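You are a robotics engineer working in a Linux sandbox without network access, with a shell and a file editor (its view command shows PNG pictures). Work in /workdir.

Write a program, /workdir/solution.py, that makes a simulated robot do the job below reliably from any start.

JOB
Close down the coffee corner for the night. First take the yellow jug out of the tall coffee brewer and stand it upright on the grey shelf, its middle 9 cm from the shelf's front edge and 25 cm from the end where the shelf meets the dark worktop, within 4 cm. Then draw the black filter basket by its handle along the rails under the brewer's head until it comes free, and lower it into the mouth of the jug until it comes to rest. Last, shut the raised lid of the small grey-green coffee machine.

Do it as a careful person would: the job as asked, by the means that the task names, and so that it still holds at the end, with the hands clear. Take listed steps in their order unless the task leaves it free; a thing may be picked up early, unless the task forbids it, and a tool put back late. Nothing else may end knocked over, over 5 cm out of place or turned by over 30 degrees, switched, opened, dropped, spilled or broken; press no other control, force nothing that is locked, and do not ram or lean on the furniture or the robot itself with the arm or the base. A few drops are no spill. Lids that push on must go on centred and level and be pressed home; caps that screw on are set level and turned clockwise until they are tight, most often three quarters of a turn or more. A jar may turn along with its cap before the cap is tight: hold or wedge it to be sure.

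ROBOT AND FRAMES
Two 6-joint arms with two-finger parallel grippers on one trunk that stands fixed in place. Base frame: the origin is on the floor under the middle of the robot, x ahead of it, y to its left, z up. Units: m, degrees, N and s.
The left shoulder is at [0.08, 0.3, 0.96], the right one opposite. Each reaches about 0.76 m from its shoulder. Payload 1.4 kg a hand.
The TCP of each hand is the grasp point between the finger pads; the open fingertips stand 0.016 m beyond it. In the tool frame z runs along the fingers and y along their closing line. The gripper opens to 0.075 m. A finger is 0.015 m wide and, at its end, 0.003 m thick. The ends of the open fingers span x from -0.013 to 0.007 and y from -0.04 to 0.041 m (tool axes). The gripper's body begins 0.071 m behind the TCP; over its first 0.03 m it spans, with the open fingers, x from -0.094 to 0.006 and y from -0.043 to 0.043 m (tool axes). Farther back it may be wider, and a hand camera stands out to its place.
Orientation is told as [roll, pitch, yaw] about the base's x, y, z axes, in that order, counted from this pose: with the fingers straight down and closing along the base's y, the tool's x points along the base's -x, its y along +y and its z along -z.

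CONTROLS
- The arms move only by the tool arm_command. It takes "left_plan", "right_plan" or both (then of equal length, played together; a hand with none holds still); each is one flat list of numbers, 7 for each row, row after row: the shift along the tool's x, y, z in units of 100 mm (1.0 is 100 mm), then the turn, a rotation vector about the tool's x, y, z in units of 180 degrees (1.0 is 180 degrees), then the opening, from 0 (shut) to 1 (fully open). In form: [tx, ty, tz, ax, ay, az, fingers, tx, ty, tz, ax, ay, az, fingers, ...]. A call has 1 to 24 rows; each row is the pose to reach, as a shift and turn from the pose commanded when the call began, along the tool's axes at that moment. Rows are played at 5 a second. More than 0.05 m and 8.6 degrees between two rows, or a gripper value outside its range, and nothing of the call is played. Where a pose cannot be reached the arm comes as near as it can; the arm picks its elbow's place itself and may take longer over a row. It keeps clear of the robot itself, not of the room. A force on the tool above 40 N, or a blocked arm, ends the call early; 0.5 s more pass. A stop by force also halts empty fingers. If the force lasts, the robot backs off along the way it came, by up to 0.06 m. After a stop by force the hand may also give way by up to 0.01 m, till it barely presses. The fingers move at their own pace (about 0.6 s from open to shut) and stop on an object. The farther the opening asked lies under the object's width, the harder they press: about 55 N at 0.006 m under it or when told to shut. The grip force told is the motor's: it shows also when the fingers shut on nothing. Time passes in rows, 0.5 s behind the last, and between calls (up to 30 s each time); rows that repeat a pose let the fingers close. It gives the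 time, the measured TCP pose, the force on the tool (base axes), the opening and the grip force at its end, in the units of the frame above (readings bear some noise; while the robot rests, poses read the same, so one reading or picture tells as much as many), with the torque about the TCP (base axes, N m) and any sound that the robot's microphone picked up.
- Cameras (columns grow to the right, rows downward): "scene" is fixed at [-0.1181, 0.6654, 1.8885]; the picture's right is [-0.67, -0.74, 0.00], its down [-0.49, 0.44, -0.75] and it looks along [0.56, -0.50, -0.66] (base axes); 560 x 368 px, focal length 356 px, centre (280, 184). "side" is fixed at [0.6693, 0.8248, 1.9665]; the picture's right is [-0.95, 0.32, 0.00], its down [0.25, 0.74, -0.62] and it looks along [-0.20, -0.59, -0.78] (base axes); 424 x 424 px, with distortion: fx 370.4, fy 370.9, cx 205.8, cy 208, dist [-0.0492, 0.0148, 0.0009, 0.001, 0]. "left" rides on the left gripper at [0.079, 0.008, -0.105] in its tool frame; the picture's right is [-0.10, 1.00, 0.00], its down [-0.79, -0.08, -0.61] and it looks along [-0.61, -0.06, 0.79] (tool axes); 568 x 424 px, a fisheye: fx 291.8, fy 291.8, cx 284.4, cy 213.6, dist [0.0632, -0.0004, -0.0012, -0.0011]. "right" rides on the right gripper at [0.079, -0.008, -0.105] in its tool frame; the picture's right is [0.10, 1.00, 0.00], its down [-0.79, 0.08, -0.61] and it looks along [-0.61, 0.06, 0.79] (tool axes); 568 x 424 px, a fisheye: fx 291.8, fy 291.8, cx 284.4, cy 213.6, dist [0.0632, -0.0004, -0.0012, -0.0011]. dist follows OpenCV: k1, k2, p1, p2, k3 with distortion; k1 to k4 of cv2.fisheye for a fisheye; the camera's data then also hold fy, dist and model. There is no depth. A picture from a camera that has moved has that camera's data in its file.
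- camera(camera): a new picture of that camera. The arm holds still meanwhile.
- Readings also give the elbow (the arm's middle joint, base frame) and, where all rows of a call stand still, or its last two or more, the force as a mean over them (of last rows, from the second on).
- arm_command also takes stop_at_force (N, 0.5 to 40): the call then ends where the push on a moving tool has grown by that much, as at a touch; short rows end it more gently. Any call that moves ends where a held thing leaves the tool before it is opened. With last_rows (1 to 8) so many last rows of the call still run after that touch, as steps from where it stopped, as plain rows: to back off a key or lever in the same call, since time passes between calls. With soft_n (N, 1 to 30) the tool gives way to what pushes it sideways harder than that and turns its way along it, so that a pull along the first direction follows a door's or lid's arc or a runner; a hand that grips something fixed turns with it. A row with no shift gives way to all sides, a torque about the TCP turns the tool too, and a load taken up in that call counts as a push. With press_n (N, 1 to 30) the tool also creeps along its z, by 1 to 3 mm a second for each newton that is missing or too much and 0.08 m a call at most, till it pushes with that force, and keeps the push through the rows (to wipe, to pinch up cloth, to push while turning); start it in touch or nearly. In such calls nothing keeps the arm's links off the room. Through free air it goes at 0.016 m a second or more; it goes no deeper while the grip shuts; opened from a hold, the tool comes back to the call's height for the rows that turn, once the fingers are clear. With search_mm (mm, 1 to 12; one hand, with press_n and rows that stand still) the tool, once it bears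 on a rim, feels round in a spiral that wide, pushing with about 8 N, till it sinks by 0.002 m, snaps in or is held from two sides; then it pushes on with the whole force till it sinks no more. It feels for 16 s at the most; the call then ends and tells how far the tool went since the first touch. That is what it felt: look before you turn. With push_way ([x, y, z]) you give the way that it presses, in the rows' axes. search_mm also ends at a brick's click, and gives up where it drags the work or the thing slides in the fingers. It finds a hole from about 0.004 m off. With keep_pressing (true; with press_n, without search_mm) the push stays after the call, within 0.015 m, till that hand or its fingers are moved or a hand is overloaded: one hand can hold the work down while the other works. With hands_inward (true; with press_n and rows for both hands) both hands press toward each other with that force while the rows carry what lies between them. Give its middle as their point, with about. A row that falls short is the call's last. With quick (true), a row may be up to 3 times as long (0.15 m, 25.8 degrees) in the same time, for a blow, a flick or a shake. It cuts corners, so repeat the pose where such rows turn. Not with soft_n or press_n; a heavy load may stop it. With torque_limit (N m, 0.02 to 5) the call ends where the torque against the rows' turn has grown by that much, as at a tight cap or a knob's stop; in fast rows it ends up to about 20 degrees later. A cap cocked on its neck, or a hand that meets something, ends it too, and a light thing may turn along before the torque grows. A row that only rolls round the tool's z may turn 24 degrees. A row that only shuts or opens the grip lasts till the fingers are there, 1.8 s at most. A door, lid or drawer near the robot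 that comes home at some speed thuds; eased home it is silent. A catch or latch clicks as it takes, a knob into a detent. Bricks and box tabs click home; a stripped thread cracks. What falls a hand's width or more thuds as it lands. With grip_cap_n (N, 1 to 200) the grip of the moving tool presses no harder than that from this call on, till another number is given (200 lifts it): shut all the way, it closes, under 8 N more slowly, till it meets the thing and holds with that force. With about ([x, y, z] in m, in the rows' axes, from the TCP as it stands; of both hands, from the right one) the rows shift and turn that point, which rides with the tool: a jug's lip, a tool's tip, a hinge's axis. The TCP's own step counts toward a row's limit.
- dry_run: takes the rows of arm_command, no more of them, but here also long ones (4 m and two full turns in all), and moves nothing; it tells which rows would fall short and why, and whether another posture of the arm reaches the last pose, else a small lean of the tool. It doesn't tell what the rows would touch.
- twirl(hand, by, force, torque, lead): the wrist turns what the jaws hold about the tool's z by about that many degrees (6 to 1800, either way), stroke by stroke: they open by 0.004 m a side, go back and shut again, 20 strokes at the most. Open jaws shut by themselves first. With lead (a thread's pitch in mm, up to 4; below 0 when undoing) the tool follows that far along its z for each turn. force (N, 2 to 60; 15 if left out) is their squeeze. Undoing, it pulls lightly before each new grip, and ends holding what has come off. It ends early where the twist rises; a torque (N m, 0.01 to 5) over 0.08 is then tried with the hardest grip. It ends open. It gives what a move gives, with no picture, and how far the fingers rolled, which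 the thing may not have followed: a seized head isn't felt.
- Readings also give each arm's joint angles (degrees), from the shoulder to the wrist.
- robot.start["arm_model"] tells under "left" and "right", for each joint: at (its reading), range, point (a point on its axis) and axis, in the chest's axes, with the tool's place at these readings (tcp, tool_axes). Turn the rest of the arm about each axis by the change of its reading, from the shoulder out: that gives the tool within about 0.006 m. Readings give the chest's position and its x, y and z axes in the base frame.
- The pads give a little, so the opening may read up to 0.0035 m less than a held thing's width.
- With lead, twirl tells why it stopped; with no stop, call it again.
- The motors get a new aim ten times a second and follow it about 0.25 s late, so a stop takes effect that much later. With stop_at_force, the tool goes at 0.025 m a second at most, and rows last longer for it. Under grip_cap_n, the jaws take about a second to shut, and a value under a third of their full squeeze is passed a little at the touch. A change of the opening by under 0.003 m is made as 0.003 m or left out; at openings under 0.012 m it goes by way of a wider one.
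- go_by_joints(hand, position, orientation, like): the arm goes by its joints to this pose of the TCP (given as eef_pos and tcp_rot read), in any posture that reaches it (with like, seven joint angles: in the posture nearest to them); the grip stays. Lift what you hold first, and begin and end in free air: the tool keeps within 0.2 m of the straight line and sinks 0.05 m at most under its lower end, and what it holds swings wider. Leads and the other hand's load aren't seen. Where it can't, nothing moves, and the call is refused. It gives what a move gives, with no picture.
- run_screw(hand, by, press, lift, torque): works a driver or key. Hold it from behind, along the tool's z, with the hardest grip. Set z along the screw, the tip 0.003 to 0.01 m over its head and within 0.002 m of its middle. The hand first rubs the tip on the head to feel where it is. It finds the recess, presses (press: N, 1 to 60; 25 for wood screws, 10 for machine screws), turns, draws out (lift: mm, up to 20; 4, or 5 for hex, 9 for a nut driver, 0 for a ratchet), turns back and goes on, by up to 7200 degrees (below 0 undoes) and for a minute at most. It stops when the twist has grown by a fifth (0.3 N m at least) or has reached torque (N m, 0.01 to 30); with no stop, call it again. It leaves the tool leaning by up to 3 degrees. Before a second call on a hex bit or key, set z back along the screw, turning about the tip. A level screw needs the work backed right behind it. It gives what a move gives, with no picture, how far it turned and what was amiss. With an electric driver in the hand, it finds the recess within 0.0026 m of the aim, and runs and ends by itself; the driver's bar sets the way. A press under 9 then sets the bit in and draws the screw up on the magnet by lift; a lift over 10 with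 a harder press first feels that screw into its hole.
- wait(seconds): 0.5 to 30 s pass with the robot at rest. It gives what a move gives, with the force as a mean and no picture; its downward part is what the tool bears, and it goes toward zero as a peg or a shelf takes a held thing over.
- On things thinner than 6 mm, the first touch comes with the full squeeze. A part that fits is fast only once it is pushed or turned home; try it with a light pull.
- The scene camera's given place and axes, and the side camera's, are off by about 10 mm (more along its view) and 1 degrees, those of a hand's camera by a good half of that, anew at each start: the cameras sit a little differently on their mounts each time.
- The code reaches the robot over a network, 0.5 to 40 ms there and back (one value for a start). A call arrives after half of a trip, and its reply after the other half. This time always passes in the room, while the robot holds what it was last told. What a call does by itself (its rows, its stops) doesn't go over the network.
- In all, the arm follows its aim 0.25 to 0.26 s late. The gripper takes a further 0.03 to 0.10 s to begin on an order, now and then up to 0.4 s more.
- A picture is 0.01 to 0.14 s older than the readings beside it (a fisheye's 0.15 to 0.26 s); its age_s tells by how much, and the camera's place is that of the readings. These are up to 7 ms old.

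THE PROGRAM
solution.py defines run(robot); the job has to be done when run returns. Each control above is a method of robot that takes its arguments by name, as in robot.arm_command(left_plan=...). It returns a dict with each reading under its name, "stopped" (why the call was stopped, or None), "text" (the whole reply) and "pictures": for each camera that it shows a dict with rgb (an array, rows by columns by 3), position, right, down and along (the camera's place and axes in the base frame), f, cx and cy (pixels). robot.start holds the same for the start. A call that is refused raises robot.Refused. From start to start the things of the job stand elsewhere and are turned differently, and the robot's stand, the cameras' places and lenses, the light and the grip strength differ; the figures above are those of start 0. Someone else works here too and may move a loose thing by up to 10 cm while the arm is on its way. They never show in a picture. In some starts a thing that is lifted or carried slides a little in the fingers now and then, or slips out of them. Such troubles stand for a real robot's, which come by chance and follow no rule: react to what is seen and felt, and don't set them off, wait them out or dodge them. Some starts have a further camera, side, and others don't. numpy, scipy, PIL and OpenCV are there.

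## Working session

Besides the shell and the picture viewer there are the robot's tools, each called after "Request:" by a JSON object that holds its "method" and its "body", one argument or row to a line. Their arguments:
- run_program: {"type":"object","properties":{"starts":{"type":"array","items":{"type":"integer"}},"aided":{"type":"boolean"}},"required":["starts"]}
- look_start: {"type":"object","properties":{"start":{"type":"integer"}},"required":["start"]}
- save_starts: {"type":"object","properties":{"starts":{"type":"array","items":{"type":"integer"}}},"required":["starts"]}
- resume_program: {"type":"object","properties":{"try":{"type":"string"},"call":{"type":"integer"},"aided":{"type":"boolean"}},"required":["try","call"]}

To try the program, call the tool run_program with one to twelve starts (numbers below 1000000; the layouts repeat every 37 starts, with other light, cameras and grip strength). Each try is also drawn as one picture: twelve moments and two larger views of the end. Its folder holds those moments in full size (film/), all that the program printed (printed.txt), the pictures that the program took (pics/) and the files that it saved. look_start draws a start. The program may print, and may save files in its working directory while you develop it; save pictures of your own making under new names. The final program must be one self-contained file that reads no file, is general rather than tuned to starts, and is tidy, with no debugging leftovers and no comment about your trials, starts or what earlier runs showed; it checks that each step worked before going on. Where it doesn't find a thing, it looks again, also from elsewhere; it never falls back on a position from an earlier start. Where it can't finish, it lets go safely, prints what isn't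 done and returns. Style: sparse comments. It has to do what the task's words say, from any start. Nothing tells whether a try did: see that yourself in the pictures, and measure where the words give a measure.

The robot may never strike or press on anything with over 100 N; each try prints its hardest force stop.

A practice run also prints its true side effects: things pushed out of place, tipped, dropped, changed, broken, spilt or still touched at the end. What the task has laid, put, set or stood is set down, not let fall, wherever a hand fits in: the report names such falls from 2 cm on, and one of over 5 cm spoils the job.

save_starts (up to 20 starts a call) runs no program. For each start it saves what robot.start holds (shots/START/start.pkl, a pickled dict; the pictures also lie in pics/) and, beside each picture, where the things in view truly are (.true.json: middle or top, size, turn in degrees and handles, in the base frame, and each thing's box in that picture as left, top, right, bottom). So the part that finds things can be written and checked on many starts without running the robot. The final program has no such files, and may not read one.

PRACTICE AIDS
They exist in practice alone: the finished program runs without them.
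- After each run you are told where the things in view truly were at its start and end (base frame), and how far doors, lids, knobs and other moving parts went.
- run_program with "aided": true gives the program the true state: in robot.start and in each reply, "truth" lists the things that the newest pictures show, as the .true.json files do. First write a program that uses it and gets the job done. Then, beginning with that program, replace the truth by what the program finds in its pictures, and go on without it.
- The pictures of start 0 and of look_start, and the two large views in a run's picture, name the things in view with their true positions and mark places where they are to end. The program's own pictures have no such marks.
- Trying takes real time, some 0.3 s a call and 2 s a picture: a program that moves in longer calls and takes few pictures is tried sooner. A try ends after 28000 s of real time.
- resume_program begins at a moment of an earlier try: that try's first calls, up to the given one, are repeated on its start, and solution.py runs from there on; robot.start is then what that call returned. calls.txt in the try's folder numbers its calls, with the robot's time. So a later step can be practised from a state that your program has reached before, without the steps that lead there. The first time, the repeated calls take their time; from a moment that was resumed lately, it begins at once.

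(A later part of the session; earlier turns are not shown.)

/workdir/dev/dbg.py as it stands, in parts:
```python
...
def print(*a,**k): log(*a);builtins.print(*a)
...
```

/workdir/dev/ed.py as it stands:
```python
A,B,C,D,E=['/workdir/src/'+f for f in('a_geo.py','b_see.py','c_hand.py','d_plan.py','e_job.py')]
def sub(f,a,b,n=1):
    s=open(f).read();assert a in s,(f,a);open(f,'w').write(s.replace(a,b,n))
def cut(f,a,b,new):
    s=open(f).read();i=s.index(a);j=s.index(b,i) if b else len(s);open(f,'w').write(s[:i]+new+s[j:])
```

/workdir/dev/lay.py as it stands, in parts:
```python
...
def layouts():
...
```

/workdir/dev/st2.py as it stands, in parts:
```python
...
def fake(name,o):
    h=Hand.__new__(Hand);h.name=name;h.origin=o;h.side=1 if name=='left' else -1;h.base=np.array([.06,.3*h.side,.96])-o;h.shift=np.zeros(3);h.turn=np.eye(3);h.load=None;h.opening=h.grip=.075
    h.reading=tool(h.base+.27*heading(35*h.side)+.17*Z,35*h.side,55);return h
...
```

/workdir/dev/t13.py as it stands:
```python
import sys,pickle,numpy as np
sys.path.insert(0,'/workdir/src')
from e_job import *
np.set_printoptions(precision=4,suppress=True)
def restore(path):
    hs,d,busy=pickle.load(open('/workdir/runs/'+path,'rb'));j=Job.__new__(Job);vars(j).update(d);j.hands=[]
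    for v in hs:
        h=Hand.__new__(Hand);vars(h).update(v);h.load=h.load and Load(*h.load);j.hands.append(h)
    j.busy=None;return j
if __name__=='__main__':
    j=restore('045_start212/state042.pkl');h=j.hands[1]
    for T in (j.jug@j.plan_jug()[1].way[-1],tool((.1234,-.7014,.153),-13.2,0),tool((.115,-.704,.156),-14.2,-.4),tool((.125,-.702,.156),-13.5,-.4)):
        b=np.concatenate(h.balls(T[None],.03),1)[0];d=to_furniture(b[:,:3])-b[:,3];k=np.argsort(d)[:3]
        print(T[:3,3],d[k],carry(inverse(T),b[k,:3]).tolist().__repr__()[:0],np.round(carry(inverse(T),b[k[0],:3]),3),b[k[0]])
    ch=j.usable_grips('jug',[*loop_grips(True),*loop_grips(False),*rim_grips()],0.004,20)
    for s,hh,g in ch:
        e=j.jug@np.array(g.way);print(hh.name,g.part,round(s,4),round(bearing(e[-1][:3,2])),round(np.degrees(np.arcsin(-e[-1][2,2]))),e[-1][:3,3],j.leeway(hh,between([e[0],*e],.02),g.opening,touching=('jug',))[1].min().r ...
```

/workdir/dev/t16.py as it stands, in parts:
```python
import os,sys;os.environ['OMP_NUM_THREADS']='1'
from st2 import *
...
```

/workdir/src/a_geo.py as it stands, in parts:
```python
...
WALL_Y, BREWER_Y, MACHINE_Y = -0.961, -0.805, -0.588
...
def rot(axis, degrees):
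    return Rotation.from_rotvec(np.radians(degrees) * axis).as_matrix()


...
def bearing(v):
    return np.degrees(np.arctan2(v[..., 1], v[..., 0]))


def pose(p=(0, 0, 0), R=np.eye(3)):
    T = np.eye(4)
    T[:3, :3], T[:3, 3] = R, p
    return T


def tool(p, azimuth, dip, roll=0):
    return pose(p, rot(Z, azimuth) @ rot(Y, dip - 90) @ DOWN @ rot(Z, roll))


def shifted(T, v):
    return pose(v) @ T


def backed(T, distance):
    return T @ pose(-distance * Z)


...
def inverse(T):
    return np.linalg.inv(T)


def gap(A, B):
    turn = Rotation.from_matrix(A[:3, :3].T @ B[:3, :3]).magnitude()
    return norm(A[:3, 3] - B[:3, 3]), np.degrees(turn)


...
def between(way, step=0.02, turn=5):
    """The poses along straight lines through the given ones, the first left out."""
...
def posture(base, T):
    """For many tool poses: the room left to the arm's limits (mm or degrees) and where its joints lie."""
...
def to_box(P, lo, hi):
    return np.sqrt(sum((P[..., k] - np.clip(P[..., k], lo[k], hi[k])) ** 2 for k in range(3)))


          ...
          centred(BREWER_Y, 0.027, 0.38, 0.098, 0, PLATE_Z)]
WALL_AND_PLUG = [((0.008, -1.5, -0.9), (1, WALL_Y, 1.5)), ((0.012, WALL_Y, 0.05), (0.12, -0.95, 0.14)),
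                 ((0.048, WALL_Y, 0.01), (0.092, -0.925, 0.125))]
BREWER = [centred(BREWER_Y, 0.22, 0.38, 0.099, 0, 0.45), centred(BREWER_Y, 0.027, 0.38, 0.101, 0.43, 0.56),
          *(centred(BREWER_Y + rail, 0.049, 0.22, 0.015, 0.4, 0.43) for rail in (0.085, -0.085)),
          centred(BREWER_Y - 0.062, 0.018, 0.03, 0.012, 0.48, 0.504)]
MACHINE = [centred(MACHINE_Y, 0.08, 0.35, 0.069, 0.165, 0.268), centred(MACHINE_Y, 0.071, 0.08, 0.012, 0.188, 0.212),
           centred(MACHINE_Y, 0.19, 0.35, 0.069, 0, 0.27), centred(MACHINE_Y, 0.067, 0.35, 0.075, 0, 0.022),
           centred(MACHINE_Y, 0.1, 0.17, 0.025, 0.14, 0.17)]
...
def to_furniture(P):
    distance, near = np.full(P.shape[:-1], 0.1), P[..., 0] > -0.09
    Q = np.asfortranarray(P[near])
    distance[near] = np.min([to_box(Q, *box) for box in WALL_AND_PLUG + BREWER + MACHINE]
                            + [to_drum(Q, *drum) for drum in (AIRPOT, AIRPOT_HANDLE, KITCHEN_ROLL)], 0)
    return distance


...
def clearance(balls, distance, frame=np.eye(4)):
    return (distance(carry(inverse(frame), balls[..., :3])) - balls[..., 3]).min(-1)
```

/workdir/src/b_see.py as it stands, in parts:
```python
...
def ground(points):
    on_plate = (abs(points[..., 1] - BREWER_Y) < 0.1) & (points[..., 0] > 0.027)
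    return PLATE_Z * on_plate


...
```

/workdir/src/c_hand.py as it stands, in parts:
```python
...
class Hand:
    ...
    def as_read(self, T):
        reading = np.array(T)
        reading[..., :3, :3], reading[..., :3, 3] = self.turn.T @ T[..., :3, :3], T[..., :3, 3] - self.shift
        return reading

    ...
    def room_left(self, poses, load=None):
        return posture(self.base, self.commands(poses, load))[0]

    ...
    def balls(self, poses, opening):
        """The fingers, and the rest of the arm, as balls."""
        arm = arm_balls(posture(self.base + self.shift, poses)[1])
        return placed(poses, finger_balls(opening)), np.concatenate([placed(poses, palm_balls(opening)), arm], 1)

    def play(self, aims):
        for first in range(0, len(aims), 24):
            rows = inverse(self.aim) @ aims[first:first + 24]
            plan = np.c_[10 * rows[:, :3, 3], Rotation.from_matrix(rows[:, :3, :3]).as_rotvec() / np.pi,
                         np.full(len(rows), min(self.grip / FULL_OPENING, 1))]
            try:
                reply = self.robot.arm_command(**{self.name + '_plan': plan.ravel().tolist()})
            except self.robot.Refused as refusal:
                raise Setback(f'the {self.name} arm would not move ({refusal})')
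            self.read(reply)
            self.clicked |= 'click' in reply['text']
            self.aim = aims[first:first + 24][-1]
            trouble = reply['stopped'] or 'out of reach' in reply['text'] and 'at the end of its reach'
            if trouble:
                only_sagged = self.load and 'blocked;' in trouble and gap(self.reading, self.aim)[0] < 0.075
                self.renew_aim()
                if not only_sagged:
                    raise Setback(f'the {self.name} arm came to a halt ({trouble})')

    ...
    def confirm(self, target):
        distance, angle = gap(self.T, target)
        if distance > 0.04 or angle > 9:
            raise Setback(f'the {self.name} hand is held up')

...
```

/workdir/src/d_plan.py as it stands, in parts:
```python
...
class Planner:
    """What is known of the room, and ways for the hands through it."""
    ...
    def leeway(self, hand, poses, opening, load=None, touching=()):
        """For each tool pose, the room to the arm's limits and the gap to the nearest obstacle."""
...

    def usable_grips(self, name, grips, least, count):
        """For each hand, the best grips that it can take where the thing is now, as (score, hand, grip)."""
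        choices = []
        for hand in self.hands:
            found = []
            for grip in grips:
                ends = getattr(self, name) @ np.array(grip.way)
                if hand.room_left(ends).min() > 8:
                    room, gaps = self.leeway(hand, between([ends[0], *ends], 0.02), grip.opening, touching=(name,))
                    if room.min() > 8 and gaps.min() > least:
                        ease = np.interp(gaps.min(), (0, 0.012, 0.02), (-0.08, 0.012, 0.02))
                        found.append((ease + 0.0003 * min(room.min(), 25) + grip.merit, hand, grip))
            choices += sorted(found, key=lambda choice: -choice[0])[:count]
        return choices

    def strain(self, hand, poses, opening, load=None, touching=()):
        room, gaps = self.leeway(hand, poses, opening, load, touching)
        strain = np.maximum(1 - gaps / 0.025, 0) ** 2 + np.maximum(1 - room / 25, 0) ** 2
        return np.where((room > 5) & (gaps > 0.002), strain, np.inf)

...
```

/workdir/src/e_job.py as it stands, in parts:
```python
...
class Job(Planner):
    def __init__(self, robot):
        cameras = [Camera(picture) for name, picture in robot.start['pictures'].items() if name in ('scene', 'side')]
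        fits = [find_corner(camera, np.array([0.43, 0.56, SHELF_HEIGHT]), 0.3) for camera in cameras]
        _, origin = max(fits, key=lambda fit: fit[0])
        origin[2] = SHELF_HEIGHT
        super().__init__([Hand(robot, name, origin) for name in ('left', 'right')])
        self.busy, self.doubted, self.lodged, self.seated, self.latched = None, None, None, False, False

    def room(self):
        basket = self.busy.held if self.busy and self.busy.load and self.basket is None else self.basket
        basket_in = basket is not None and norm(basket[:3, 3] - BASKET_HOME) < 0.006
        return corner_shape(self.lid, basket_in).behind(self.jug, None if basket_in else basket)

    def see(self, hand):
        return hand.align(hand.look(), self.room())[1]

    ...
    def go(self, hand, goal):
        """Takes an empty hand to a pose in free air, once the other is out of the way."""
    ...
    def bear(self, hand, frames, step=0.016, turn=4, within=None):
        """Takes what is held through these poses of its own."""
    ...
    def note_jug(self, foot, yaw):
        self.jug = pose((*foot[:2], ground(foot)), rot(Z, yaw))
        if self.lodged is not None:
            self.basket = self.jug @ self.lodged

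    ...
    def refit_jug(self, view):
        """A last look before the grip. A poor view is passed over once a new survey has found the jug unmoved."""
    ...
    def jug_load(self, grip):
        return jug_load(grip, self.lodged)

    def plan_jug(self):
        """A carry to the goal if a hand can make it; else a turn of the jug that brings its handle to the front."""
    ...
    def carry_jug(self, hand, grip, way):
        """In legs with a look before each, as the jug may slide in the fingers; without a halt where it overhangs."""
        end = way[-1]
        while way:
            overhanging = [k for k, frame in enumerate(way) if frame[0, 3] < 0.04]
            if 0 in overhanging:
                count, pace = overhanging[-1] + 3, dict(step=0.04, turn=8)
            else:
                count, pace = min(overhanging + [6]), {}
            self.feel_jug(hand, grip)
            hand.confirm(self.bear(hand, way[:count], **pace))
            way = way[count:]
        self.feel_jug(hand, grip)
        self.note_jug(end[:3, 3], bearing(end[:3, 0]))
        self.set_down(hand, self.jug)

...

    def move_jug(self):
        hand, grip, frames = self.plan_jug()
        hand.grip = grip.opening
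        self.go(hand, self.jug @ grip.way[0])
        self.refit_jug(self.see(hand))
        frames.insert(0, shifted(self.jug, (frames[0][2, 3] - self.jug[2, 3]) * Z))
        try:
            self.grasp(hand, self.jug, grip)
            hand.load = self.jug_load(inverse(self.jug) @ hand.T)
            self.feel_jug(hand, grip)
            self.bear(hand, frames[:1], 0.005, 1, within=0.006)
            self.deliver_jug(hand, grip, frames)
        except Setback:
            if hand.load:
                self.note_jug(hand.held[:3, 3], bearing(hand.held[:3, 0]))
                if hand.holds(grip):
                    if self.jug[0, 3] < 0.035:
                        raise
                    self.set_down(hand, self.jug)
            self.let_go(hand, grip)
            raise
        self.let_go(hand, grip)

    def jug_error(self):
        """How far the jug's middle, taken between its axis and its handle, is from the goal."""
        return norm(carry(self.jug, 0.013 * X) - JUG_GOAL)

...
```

View /workdir/dev/m.png

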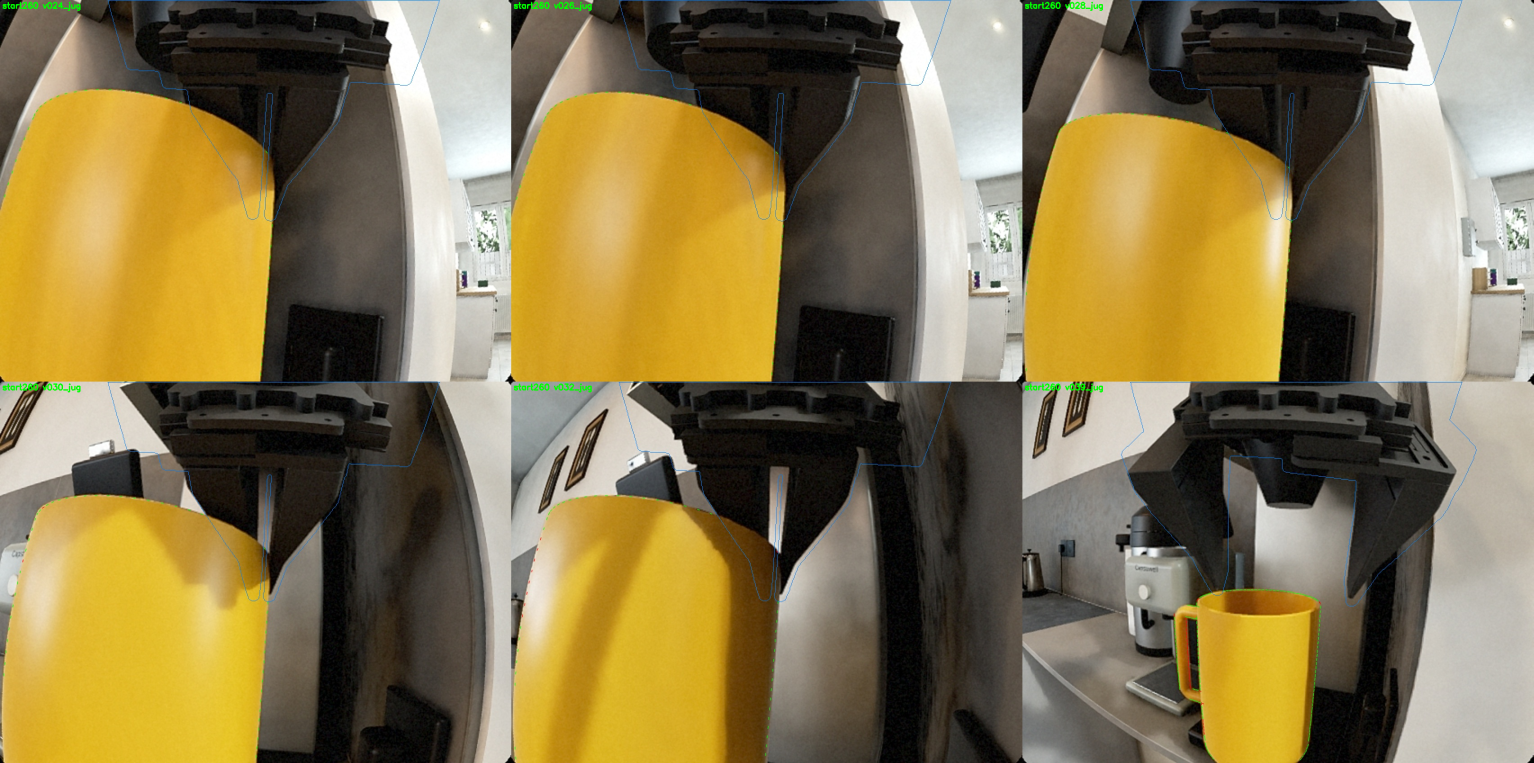

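```bash
cd /workdir; cat > dev/t17.py <<'EOF'
from t13 import *
import glob
j=restore('048_start260/'+sorted(glob.glob('/workdir/runs/048_start260/state*.pkl'))[2][-12:]);h=j.hands[1];print(h.base,h.shift,sorted(glob.glob('/workdir/runs/048_start260/state*.pkl'))[2][-12:])
T0=tool((.092,-.856,.213),27.5,23.3)
for d in (0,.015,.03,.045,.06,.075,.09):
    T=shifted(backed(T0,d),min(d/.03,1)*.007*Z)[None];room,jj=posture(h.base,h.as_read(T))
    b=np.concatenate(h.balls(T,.036),1)[0];dd=to_furniture(b[:,:3])-b[:,3];k=dd.argmin()
    z=h.as_read(T)[:,:3,2];print(d,T[0,:3,3],'room',room.round(1),'gap',dd[k].round(3),b[k],'wrist',jj['wrist'][0]-h.base,'elbow',jj['elbow'][0]-h.base)
print(tool((.066,-.857,.222),29.3,24.7)[:3,3],h.room_left(tool((.066,-.857,.222),29.3,24.7)[None]))
EOF
cd dev; python t17.py; cd ..; python - <<'EOF'
import cv2,numpy as np
ims=[]
for n in ('058','061','064','072','074','077'):
    im=cv2.imread(f'/workdir/runs/047_start324/pics/{n}_right.png')[::-1,::-1].copy();cv2.putText(im,n,(5,20),0,.6,(0,255,0),2);ims.append(im)
cv2.imwrite('/workdir/dev/m.png',np.vstack([np.hstack(ims[:3]),np.hstack(ims[3:])]))
EOF
```

```text
[-0.3705 -0.8738  0.06  ] [-0.01    0.0047 -0.0019] state037.pkl
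0 [ 0.092 -0.856  0.213] room [55.9] gap 0.001 [ 0.0168 -0.9518  0.3937  0.008 ] wrist [ 0.3561 -0.0488  0.2656] elbow [ 0.046  -0.0063  0.2627]
0.015 [ 0.0798 -0.8624  0.2224] room [54.8] gap -0.004 [ 0.0043 -0.9593  0.4028  0.008 ] wrist [ 0.3439 -0.0551  0.275 ] elbow [ 0.0368 -0.0059  0.2634]
0.03 [ 0.0676 -0.8687  0.2319] room [53.6] gap -0.005 [ 0.0058 -0.9592  0.4051  0.008 ] wrist [ 0.3316 -0.0615  0.2845] elbow [ 0.0282 -0.0052  0.2639]
0.045 [ 0.0553 -0.8751  0.2378] room [52.3] gap 0.003 [ 0.0014 -0.9521  0.4078  0.008 ] wrist [ 0.3194 -0.0679  0.2904] elbow [ 0.0195 -0.0041  0.264 ]
0.06 [ 0.0431 -0.8814  0.2437] room [51.] gap 0.011 [-0.0106 -0.9605  0.4131  0.008 ] wrist [ 0.3072 -0.0742  0.2963] elbow [ 0.0114 -0.0028  0.2639]
0.075 [ 0.0309 -0.8878  0.2497] room [49.5] gap 0.01 [-0.0004 -0.9458  0.2923  0.007 ] wrist [ 0.295  -0.0806  0.3023] elbow [ 0.0041 -0.0011  0.2635]
0.09 [ 0.0187 -0.8942  0.2556] room [48.] gap 0.01 [-0.0003 -0.9458  0.3306  0.007 ] wrist [ 0.2828 -0.0869  0.3082] elbow [-0.0025  0.0008  0.263 ]
[ 0.066 -0.857  0.222] [53.9264]
```

View /workdir/dev/m.png

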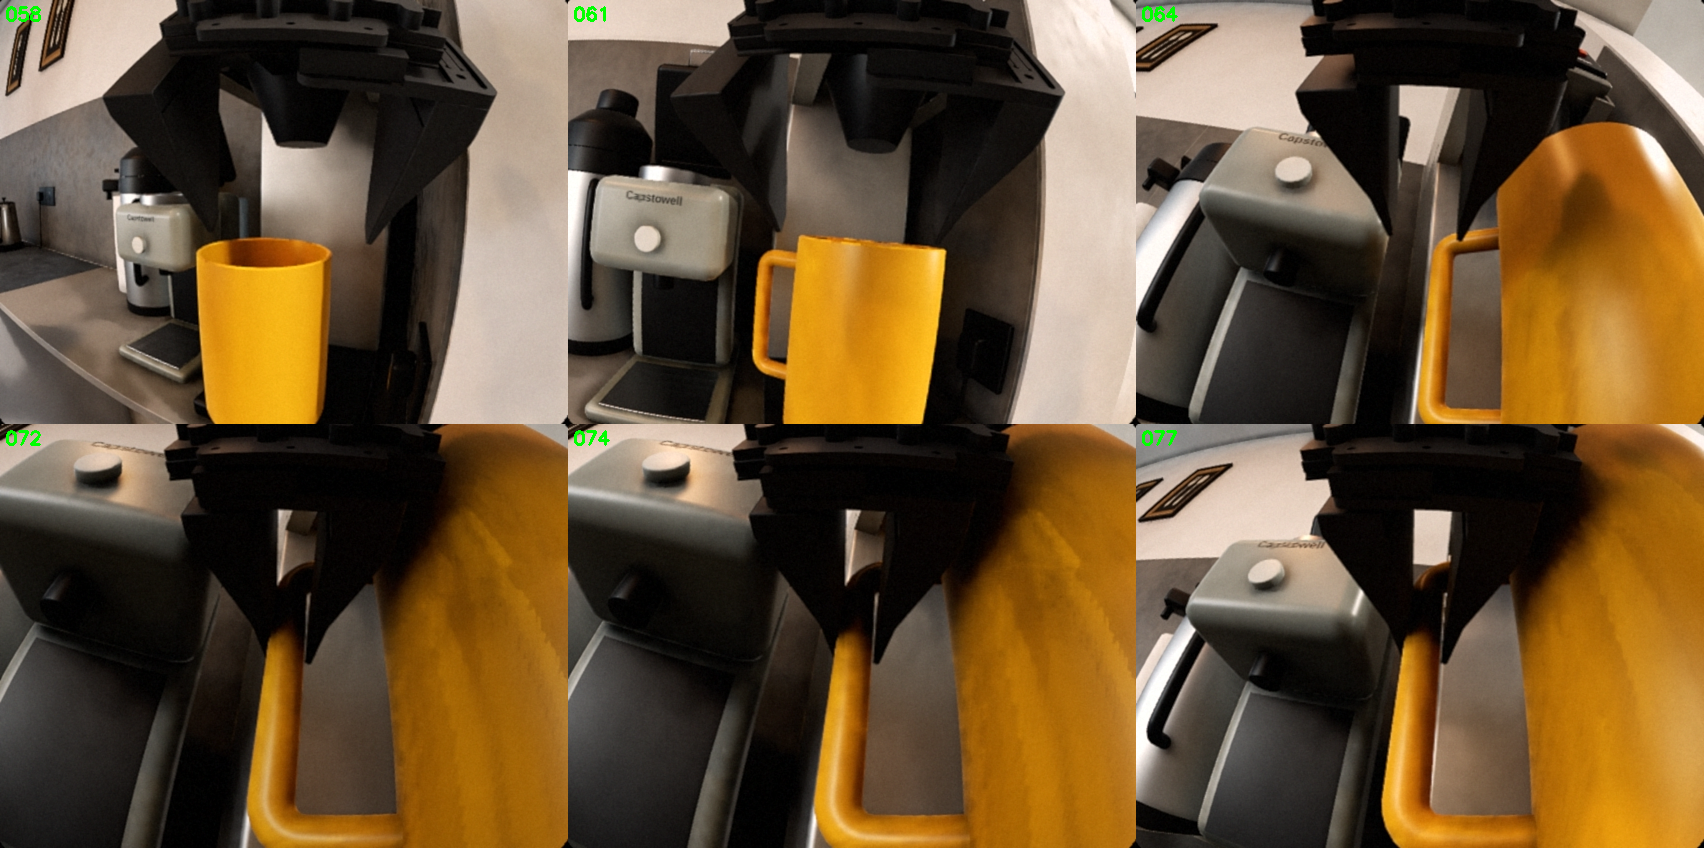

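```bash
cd /workdir/dev; rm -rf src_047; cp -r ../src src_047; python - <<'EOF'
from ed import *
sub(A,'''WALL_AND_PLUG = [((0.008, -1.5, -0.9), (1, WALL_Y, 1.5)), ((0.012, WALL_Y, 0.05), (0.12, -0.95, 0.14)),
                 ((0.048, WALL_Y, 0.01), (0.092, -0.925, 0.125))]
''','''WALL = (0.008, -1.5, -0.9), (1, WALL_Y, 1.5)
PLUG = [((0.012, WALL_Y, 0.05), (0.12, -0.95, 0.14)), ((0.048, WALL_Y, 0.01), (0.092, -0.925, 0.125))]
''')
sub(A,'for box in WALL_AND_PLUG + BREWER + MACHINE]','for box in [WALL] + PLUG + BREWER + MACHINE]')
cut(D,'    def usable_grips(','    def strain(','''    def grip_leeway(self, name, hand, grip):
        """The least room and the least gap on the way into a grip on the jug or the basket."""
        ends = getattr(self, name) @ np.array(grip.way)
        room, gaps = self.leeway(hand, between([ends[0], *ends], 0.02), grip.opening, touching=(name,))
        return room.min(), gaps.min()

    def usable_grips(self, name, grips, least, count):
        """For each hand, the best grips that it can take where the thing is now, as (score, hand, grip)."""
        choices = []
        for hand in self.hands:
            found = []
            for grip in grips:
                if hand.room_left(getattr(self, name) @ np.array(grip.way)).min() > 8:
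                    room, margin = self.grip_leeway(name, hand, grip)
                    if room > 8 and margin > least:
                        ease = np.interp(margin, (0, 0.012, 0.02), (-0.08, 0.012, 0.02))
                        found.append((ease + 0.0003 * min(room, 25) + grip.merit, hand, grip))
            choices += sorted(found, key=lambda choice: -choice[0])[:count]
        return choices

''')
sub(C,'''    def play(self, aims):''','''    def off_wall(self, frame):
        """This pose of the held thing, turned a little if the wrist would graze the wall there or on backing off."""
        options = np.array([frame @ pose(R=rot(Z, -angle)) for angle in range(15)])
        arms = [self.balls(options @ backed(inverse(self.load.frame), back), 0.02)[1] for back in (0, 0.025)]
        return options[np.argmax(clearance(np.concatenate(arms, 1), lambda P: to_box(P, *WALL)) > 0.01)]

    def play(self, aims):''')
sub(E,'hand.confirm(self.bear(hand, way[:count], **pace))','hand.confirm(self.bear(hand, map(hand.off_wall, way[:count]), **pace))')
sub(E,'self.note_jug(end[:3, 3], bearing(end[:3, 0]))','self.note_jug(end[:3, 3], bearing(hand.off_wall(end)[:3, 0]))')
sub(E,'''    def move_jug(self):
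        hand, grip, frames = self.plan_jug()
        hand.grip = grip.opening
        self.go(hand, self.jug @ grip.way[0])
        self.refit_jug(self.see(hand))
''','''    def approach_jug(self):
        """Plans and brings a hand up to the jug; once more if the close look shows the grip to be too tight."""
        for _ in range(2):
            hand, grip, frames = self.plan_jug()
            _, planned = self.grip_leeway('jug', hand, grip)
            hand.grip = grip.opening
            self.go(hand, self.jug @ grip.way[0])
            self.refit_jug(self.see(hand))
            if self.grip_leeway('jug', hand, grip)[1] > min(planned - 0.003, 0.011):
                break
        return hand, grip, frames

    def move_jug(self):
        hand, grip, frames = self.approach_jug()
''')
EOF
cat > t18.py <<'EOF'
import os;os.environ['OMP_NUM_THREADS']='1'
from st2 import *
from e_job import *
from multiprocessing import Pool
def one(a):
    s,(o,J,yaw)=a
    P=Job.__new__(Job);Planner.__init__(P,[fake('left',o),fake('right',o)]);P.busy=P.lodged=None;out=[];P.jug=J
    try:
        while P.jug_error()>.02 and len(out)<6:
            h,g,fr=P.plan_jug();c=P.grip_leeway('jug',h,g)[1];h.load=P.jug_load(g.way[-1])
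            f2=[h.off_wall(f) for f in fr];h.load=None;d=[round(gap(a,b)[1]) for a,b in zip(fr,f2)]
            out.append('%s%s%d(%.0f)'%(h.name[0],g.part[0],bearing(P.jug[:3,0]),1000*c)+(str(d).replace(' ','').replace('0,','.') if any(d) else ''))
            P.jug=f2[-1].copy();P.jug[2,3]=ground(P.jug[:3,3])
    except Setback as e: out.append('!!')
    return '%d:'%s+'+'.join(out)
print('  '.join(Pool(2).map(one,list(enumerate(layouts())))))
EOF
python t18.py
```

```text
0:ll88(17)  1:rr25(21)+ll91(22)  2:rr13(13)+ll84(18)  3:rl-76(17)  4:rr0(16)+rl70(20)+rl126(55)  5:rr23(17)+ll92(16)  6:rr22(15)+ll85(19)  7:rr15(15)+ll75(15)  8:rl-77(24)+ll-117(25)  9:ll91(18)  10:rl-89(17)+ll-145(55)  11:rl-111(29)  12:rl-165(55)  13:rl-89(16)+ll-136(49)  14:rl-91(18)+ll-137(50)  15:rl-66(17)+rl-116(24)  16:ll176(30)  17:rr19(15)+ll89(24)  18:rr59(9)+ll75(15)  19:ll-180(41)  20:ll-95(17)  21:rl-96(24)  22:rr36(19)+ll102(21)  23:ll-162(50)  24:ll87(17)  25:rr-5(24)+ll75(15)  26:rr5(22)+ll88(21)  27:rr1(33)+rr57(23)[............1]+rl123(55)  28:rr-3(26)[..............1]+rl62(14)+rl129(55)  29:rr6(21)+rl72(14)  30:rl-106(24)  31:rl-113(21)  32:rl-139(52)  33:ll-170(32)  34:rr-28(17)+rr28(22)+ll108(30)  35:rl-92(21)  36:ll166(22)
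```

```bash
cd /workdir; cmp solution.py dev/final_047.py && echo same_as_047; diff -r src dev/src_047 | head -150; wc -l solution.py src/*.py
```

```text
same_as_047
diff -r src/a_geo.py dev/src_047/a_geo.py
256,257c256,257
< WALL = (0.008, -1.5, -0.9), (1, WALL_Y, 1.5)
< PLUG = [((0.012, WALL_Y, 0.05), (0.12, -0.95, 0.14)), ((0.048, WALL_Y, 0.01), (0.092, -0.925, 0.125))]
---
> WALL_AND_PLUG = [((0.008, -1.5, -0.9), (1, WALL_Y, 1.5)), ((0.012, WALL_Y, 0.05), (0.12, -0.95, 0.14)),
>                  ((0.048, WALL_Y, 0.01), (0.092, -0.925, 0.125))]
275c275
<     distance[near] = np.min([to_box(Q, *box) for box in [WALL] + PLUG + BREWER + MACHINE]
---
>     distance[near] = np.min([to_box(Q, *box) for box in WALL_AND_PLUG + BREWER + MACHINE]
diff -r src/c_hand.py dev/src_047/c_hand.py
58,63d57
<     def off_wall(self, frame):
<         """This pose of the held thing, turned a little if the wrist would graze the wall there or on backing off."""
<         options = np.array([frame @ pose(R=rot(Z, -angle)) for angle in range(15)])
<         arms = [self.balls(options @ backed(inverse(self.load.frame), back), 0.02)[1] for back in (0, 0.025)]
<         return options[np.argmax(clearance(np.concatenate(arms, 1), lambda P: to_box(P, *WALL)) > 0.01)]
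< 
diff -r src/d_plan.py dev/src_047/d_plan.py
121,126d120
<     def grip_leeway(self, name, hand, grip):
<         """The least room and the least gap on the way into a grip on the jug or the basket."""
<         ends = getattr(self, name) @ np.array(grip.way)
<         room, gaps = self.leeway(hand, between([ends[0], *ends], 0.02), grip.opening, touching=(name,))
<         return room.min(), gaps.min()
< 
133,137c127,132
<                 if hand.room_left(getattr(self, name) @ np.array(grip.way)).min() > 8:
<                     room, margin = self.grip_leeway(name, hand, grip)
<                     if room > 8 and margin > least:
<                         ease = np.interp(margin, (0, 0.012, 0.02), (-0.08, 0.012, 0.02))
<                         found.append((ease + 0.0003 * min(room, 25) + grip.merit, hand, grip))
---
>                 ends = getattr(self, name) @ np.array(grip.way)
>                 if hand.room_left(ends).min() > 8:
>                     room, gaps = self.leeway(hand, between([ends[0], *ends], 0.02), grip.opening, touching=(name,))
>                     if room.min() > 8 and gaps.min() > least:
>                         ease = np.interp(gaps.min(), (0, 0.012, 0.02), (-0.08, 0.012, 0.02))
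>                         found.append((ease + 0.0003 * min(room.min(), 25) + grip.merit, hand, grip))
diff -r src/e_job.py dev/src_047/e_job.py
249c249
<             hand.confirm(self.bear(hand, map(hand.off_wall, way[:count]), **pace))
---
>             hand.confirm(self.bear(hand, way[:count], **pace))
252c252
<         self.note_jug(end[:3, 3], bearing(hand.off_wall(end)[:3, 0]))
---
>         self.note_jug(end[:3, 3], bearing(end[:3, 0]))
267,278d266
<     def approach_jug(self):
<         """Plans and brings a hand up to the jug; once more if the close look shows the grip to be too tight."""
<         for _ in range(2):
<             hand, grip, frames = self.plan_jug()
<             _, planned = self.grip_leeway('jug', hand, grip)
<             hand.grip = grip.opening
<             self.go(hand, self.jug @ grip.way[0])
<             self.refit_jug(self.see(hand))
<             if self.grip_leeway('jug', hand, grip)[1] > min(planned - 0.003, 0.011):
<                 break
<         return hand, grip, frames
< 
280c268,271
<         hand, grip, frames = self.approach_jug()
---
>         hand, grip, frames = self.plan_jug()
>         hand.grip = grip.opening
>         self.go(hand, self.jug @ grip.way[0])
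>         self.refit_jug(self.see(hand))
  1621 solution.py
   291 src/a_geo.py
   495 src/b_see.py
   135 src/c_hand.py
   180 src/d_plan.py
   535 src/e_job.py
  3257 total
```

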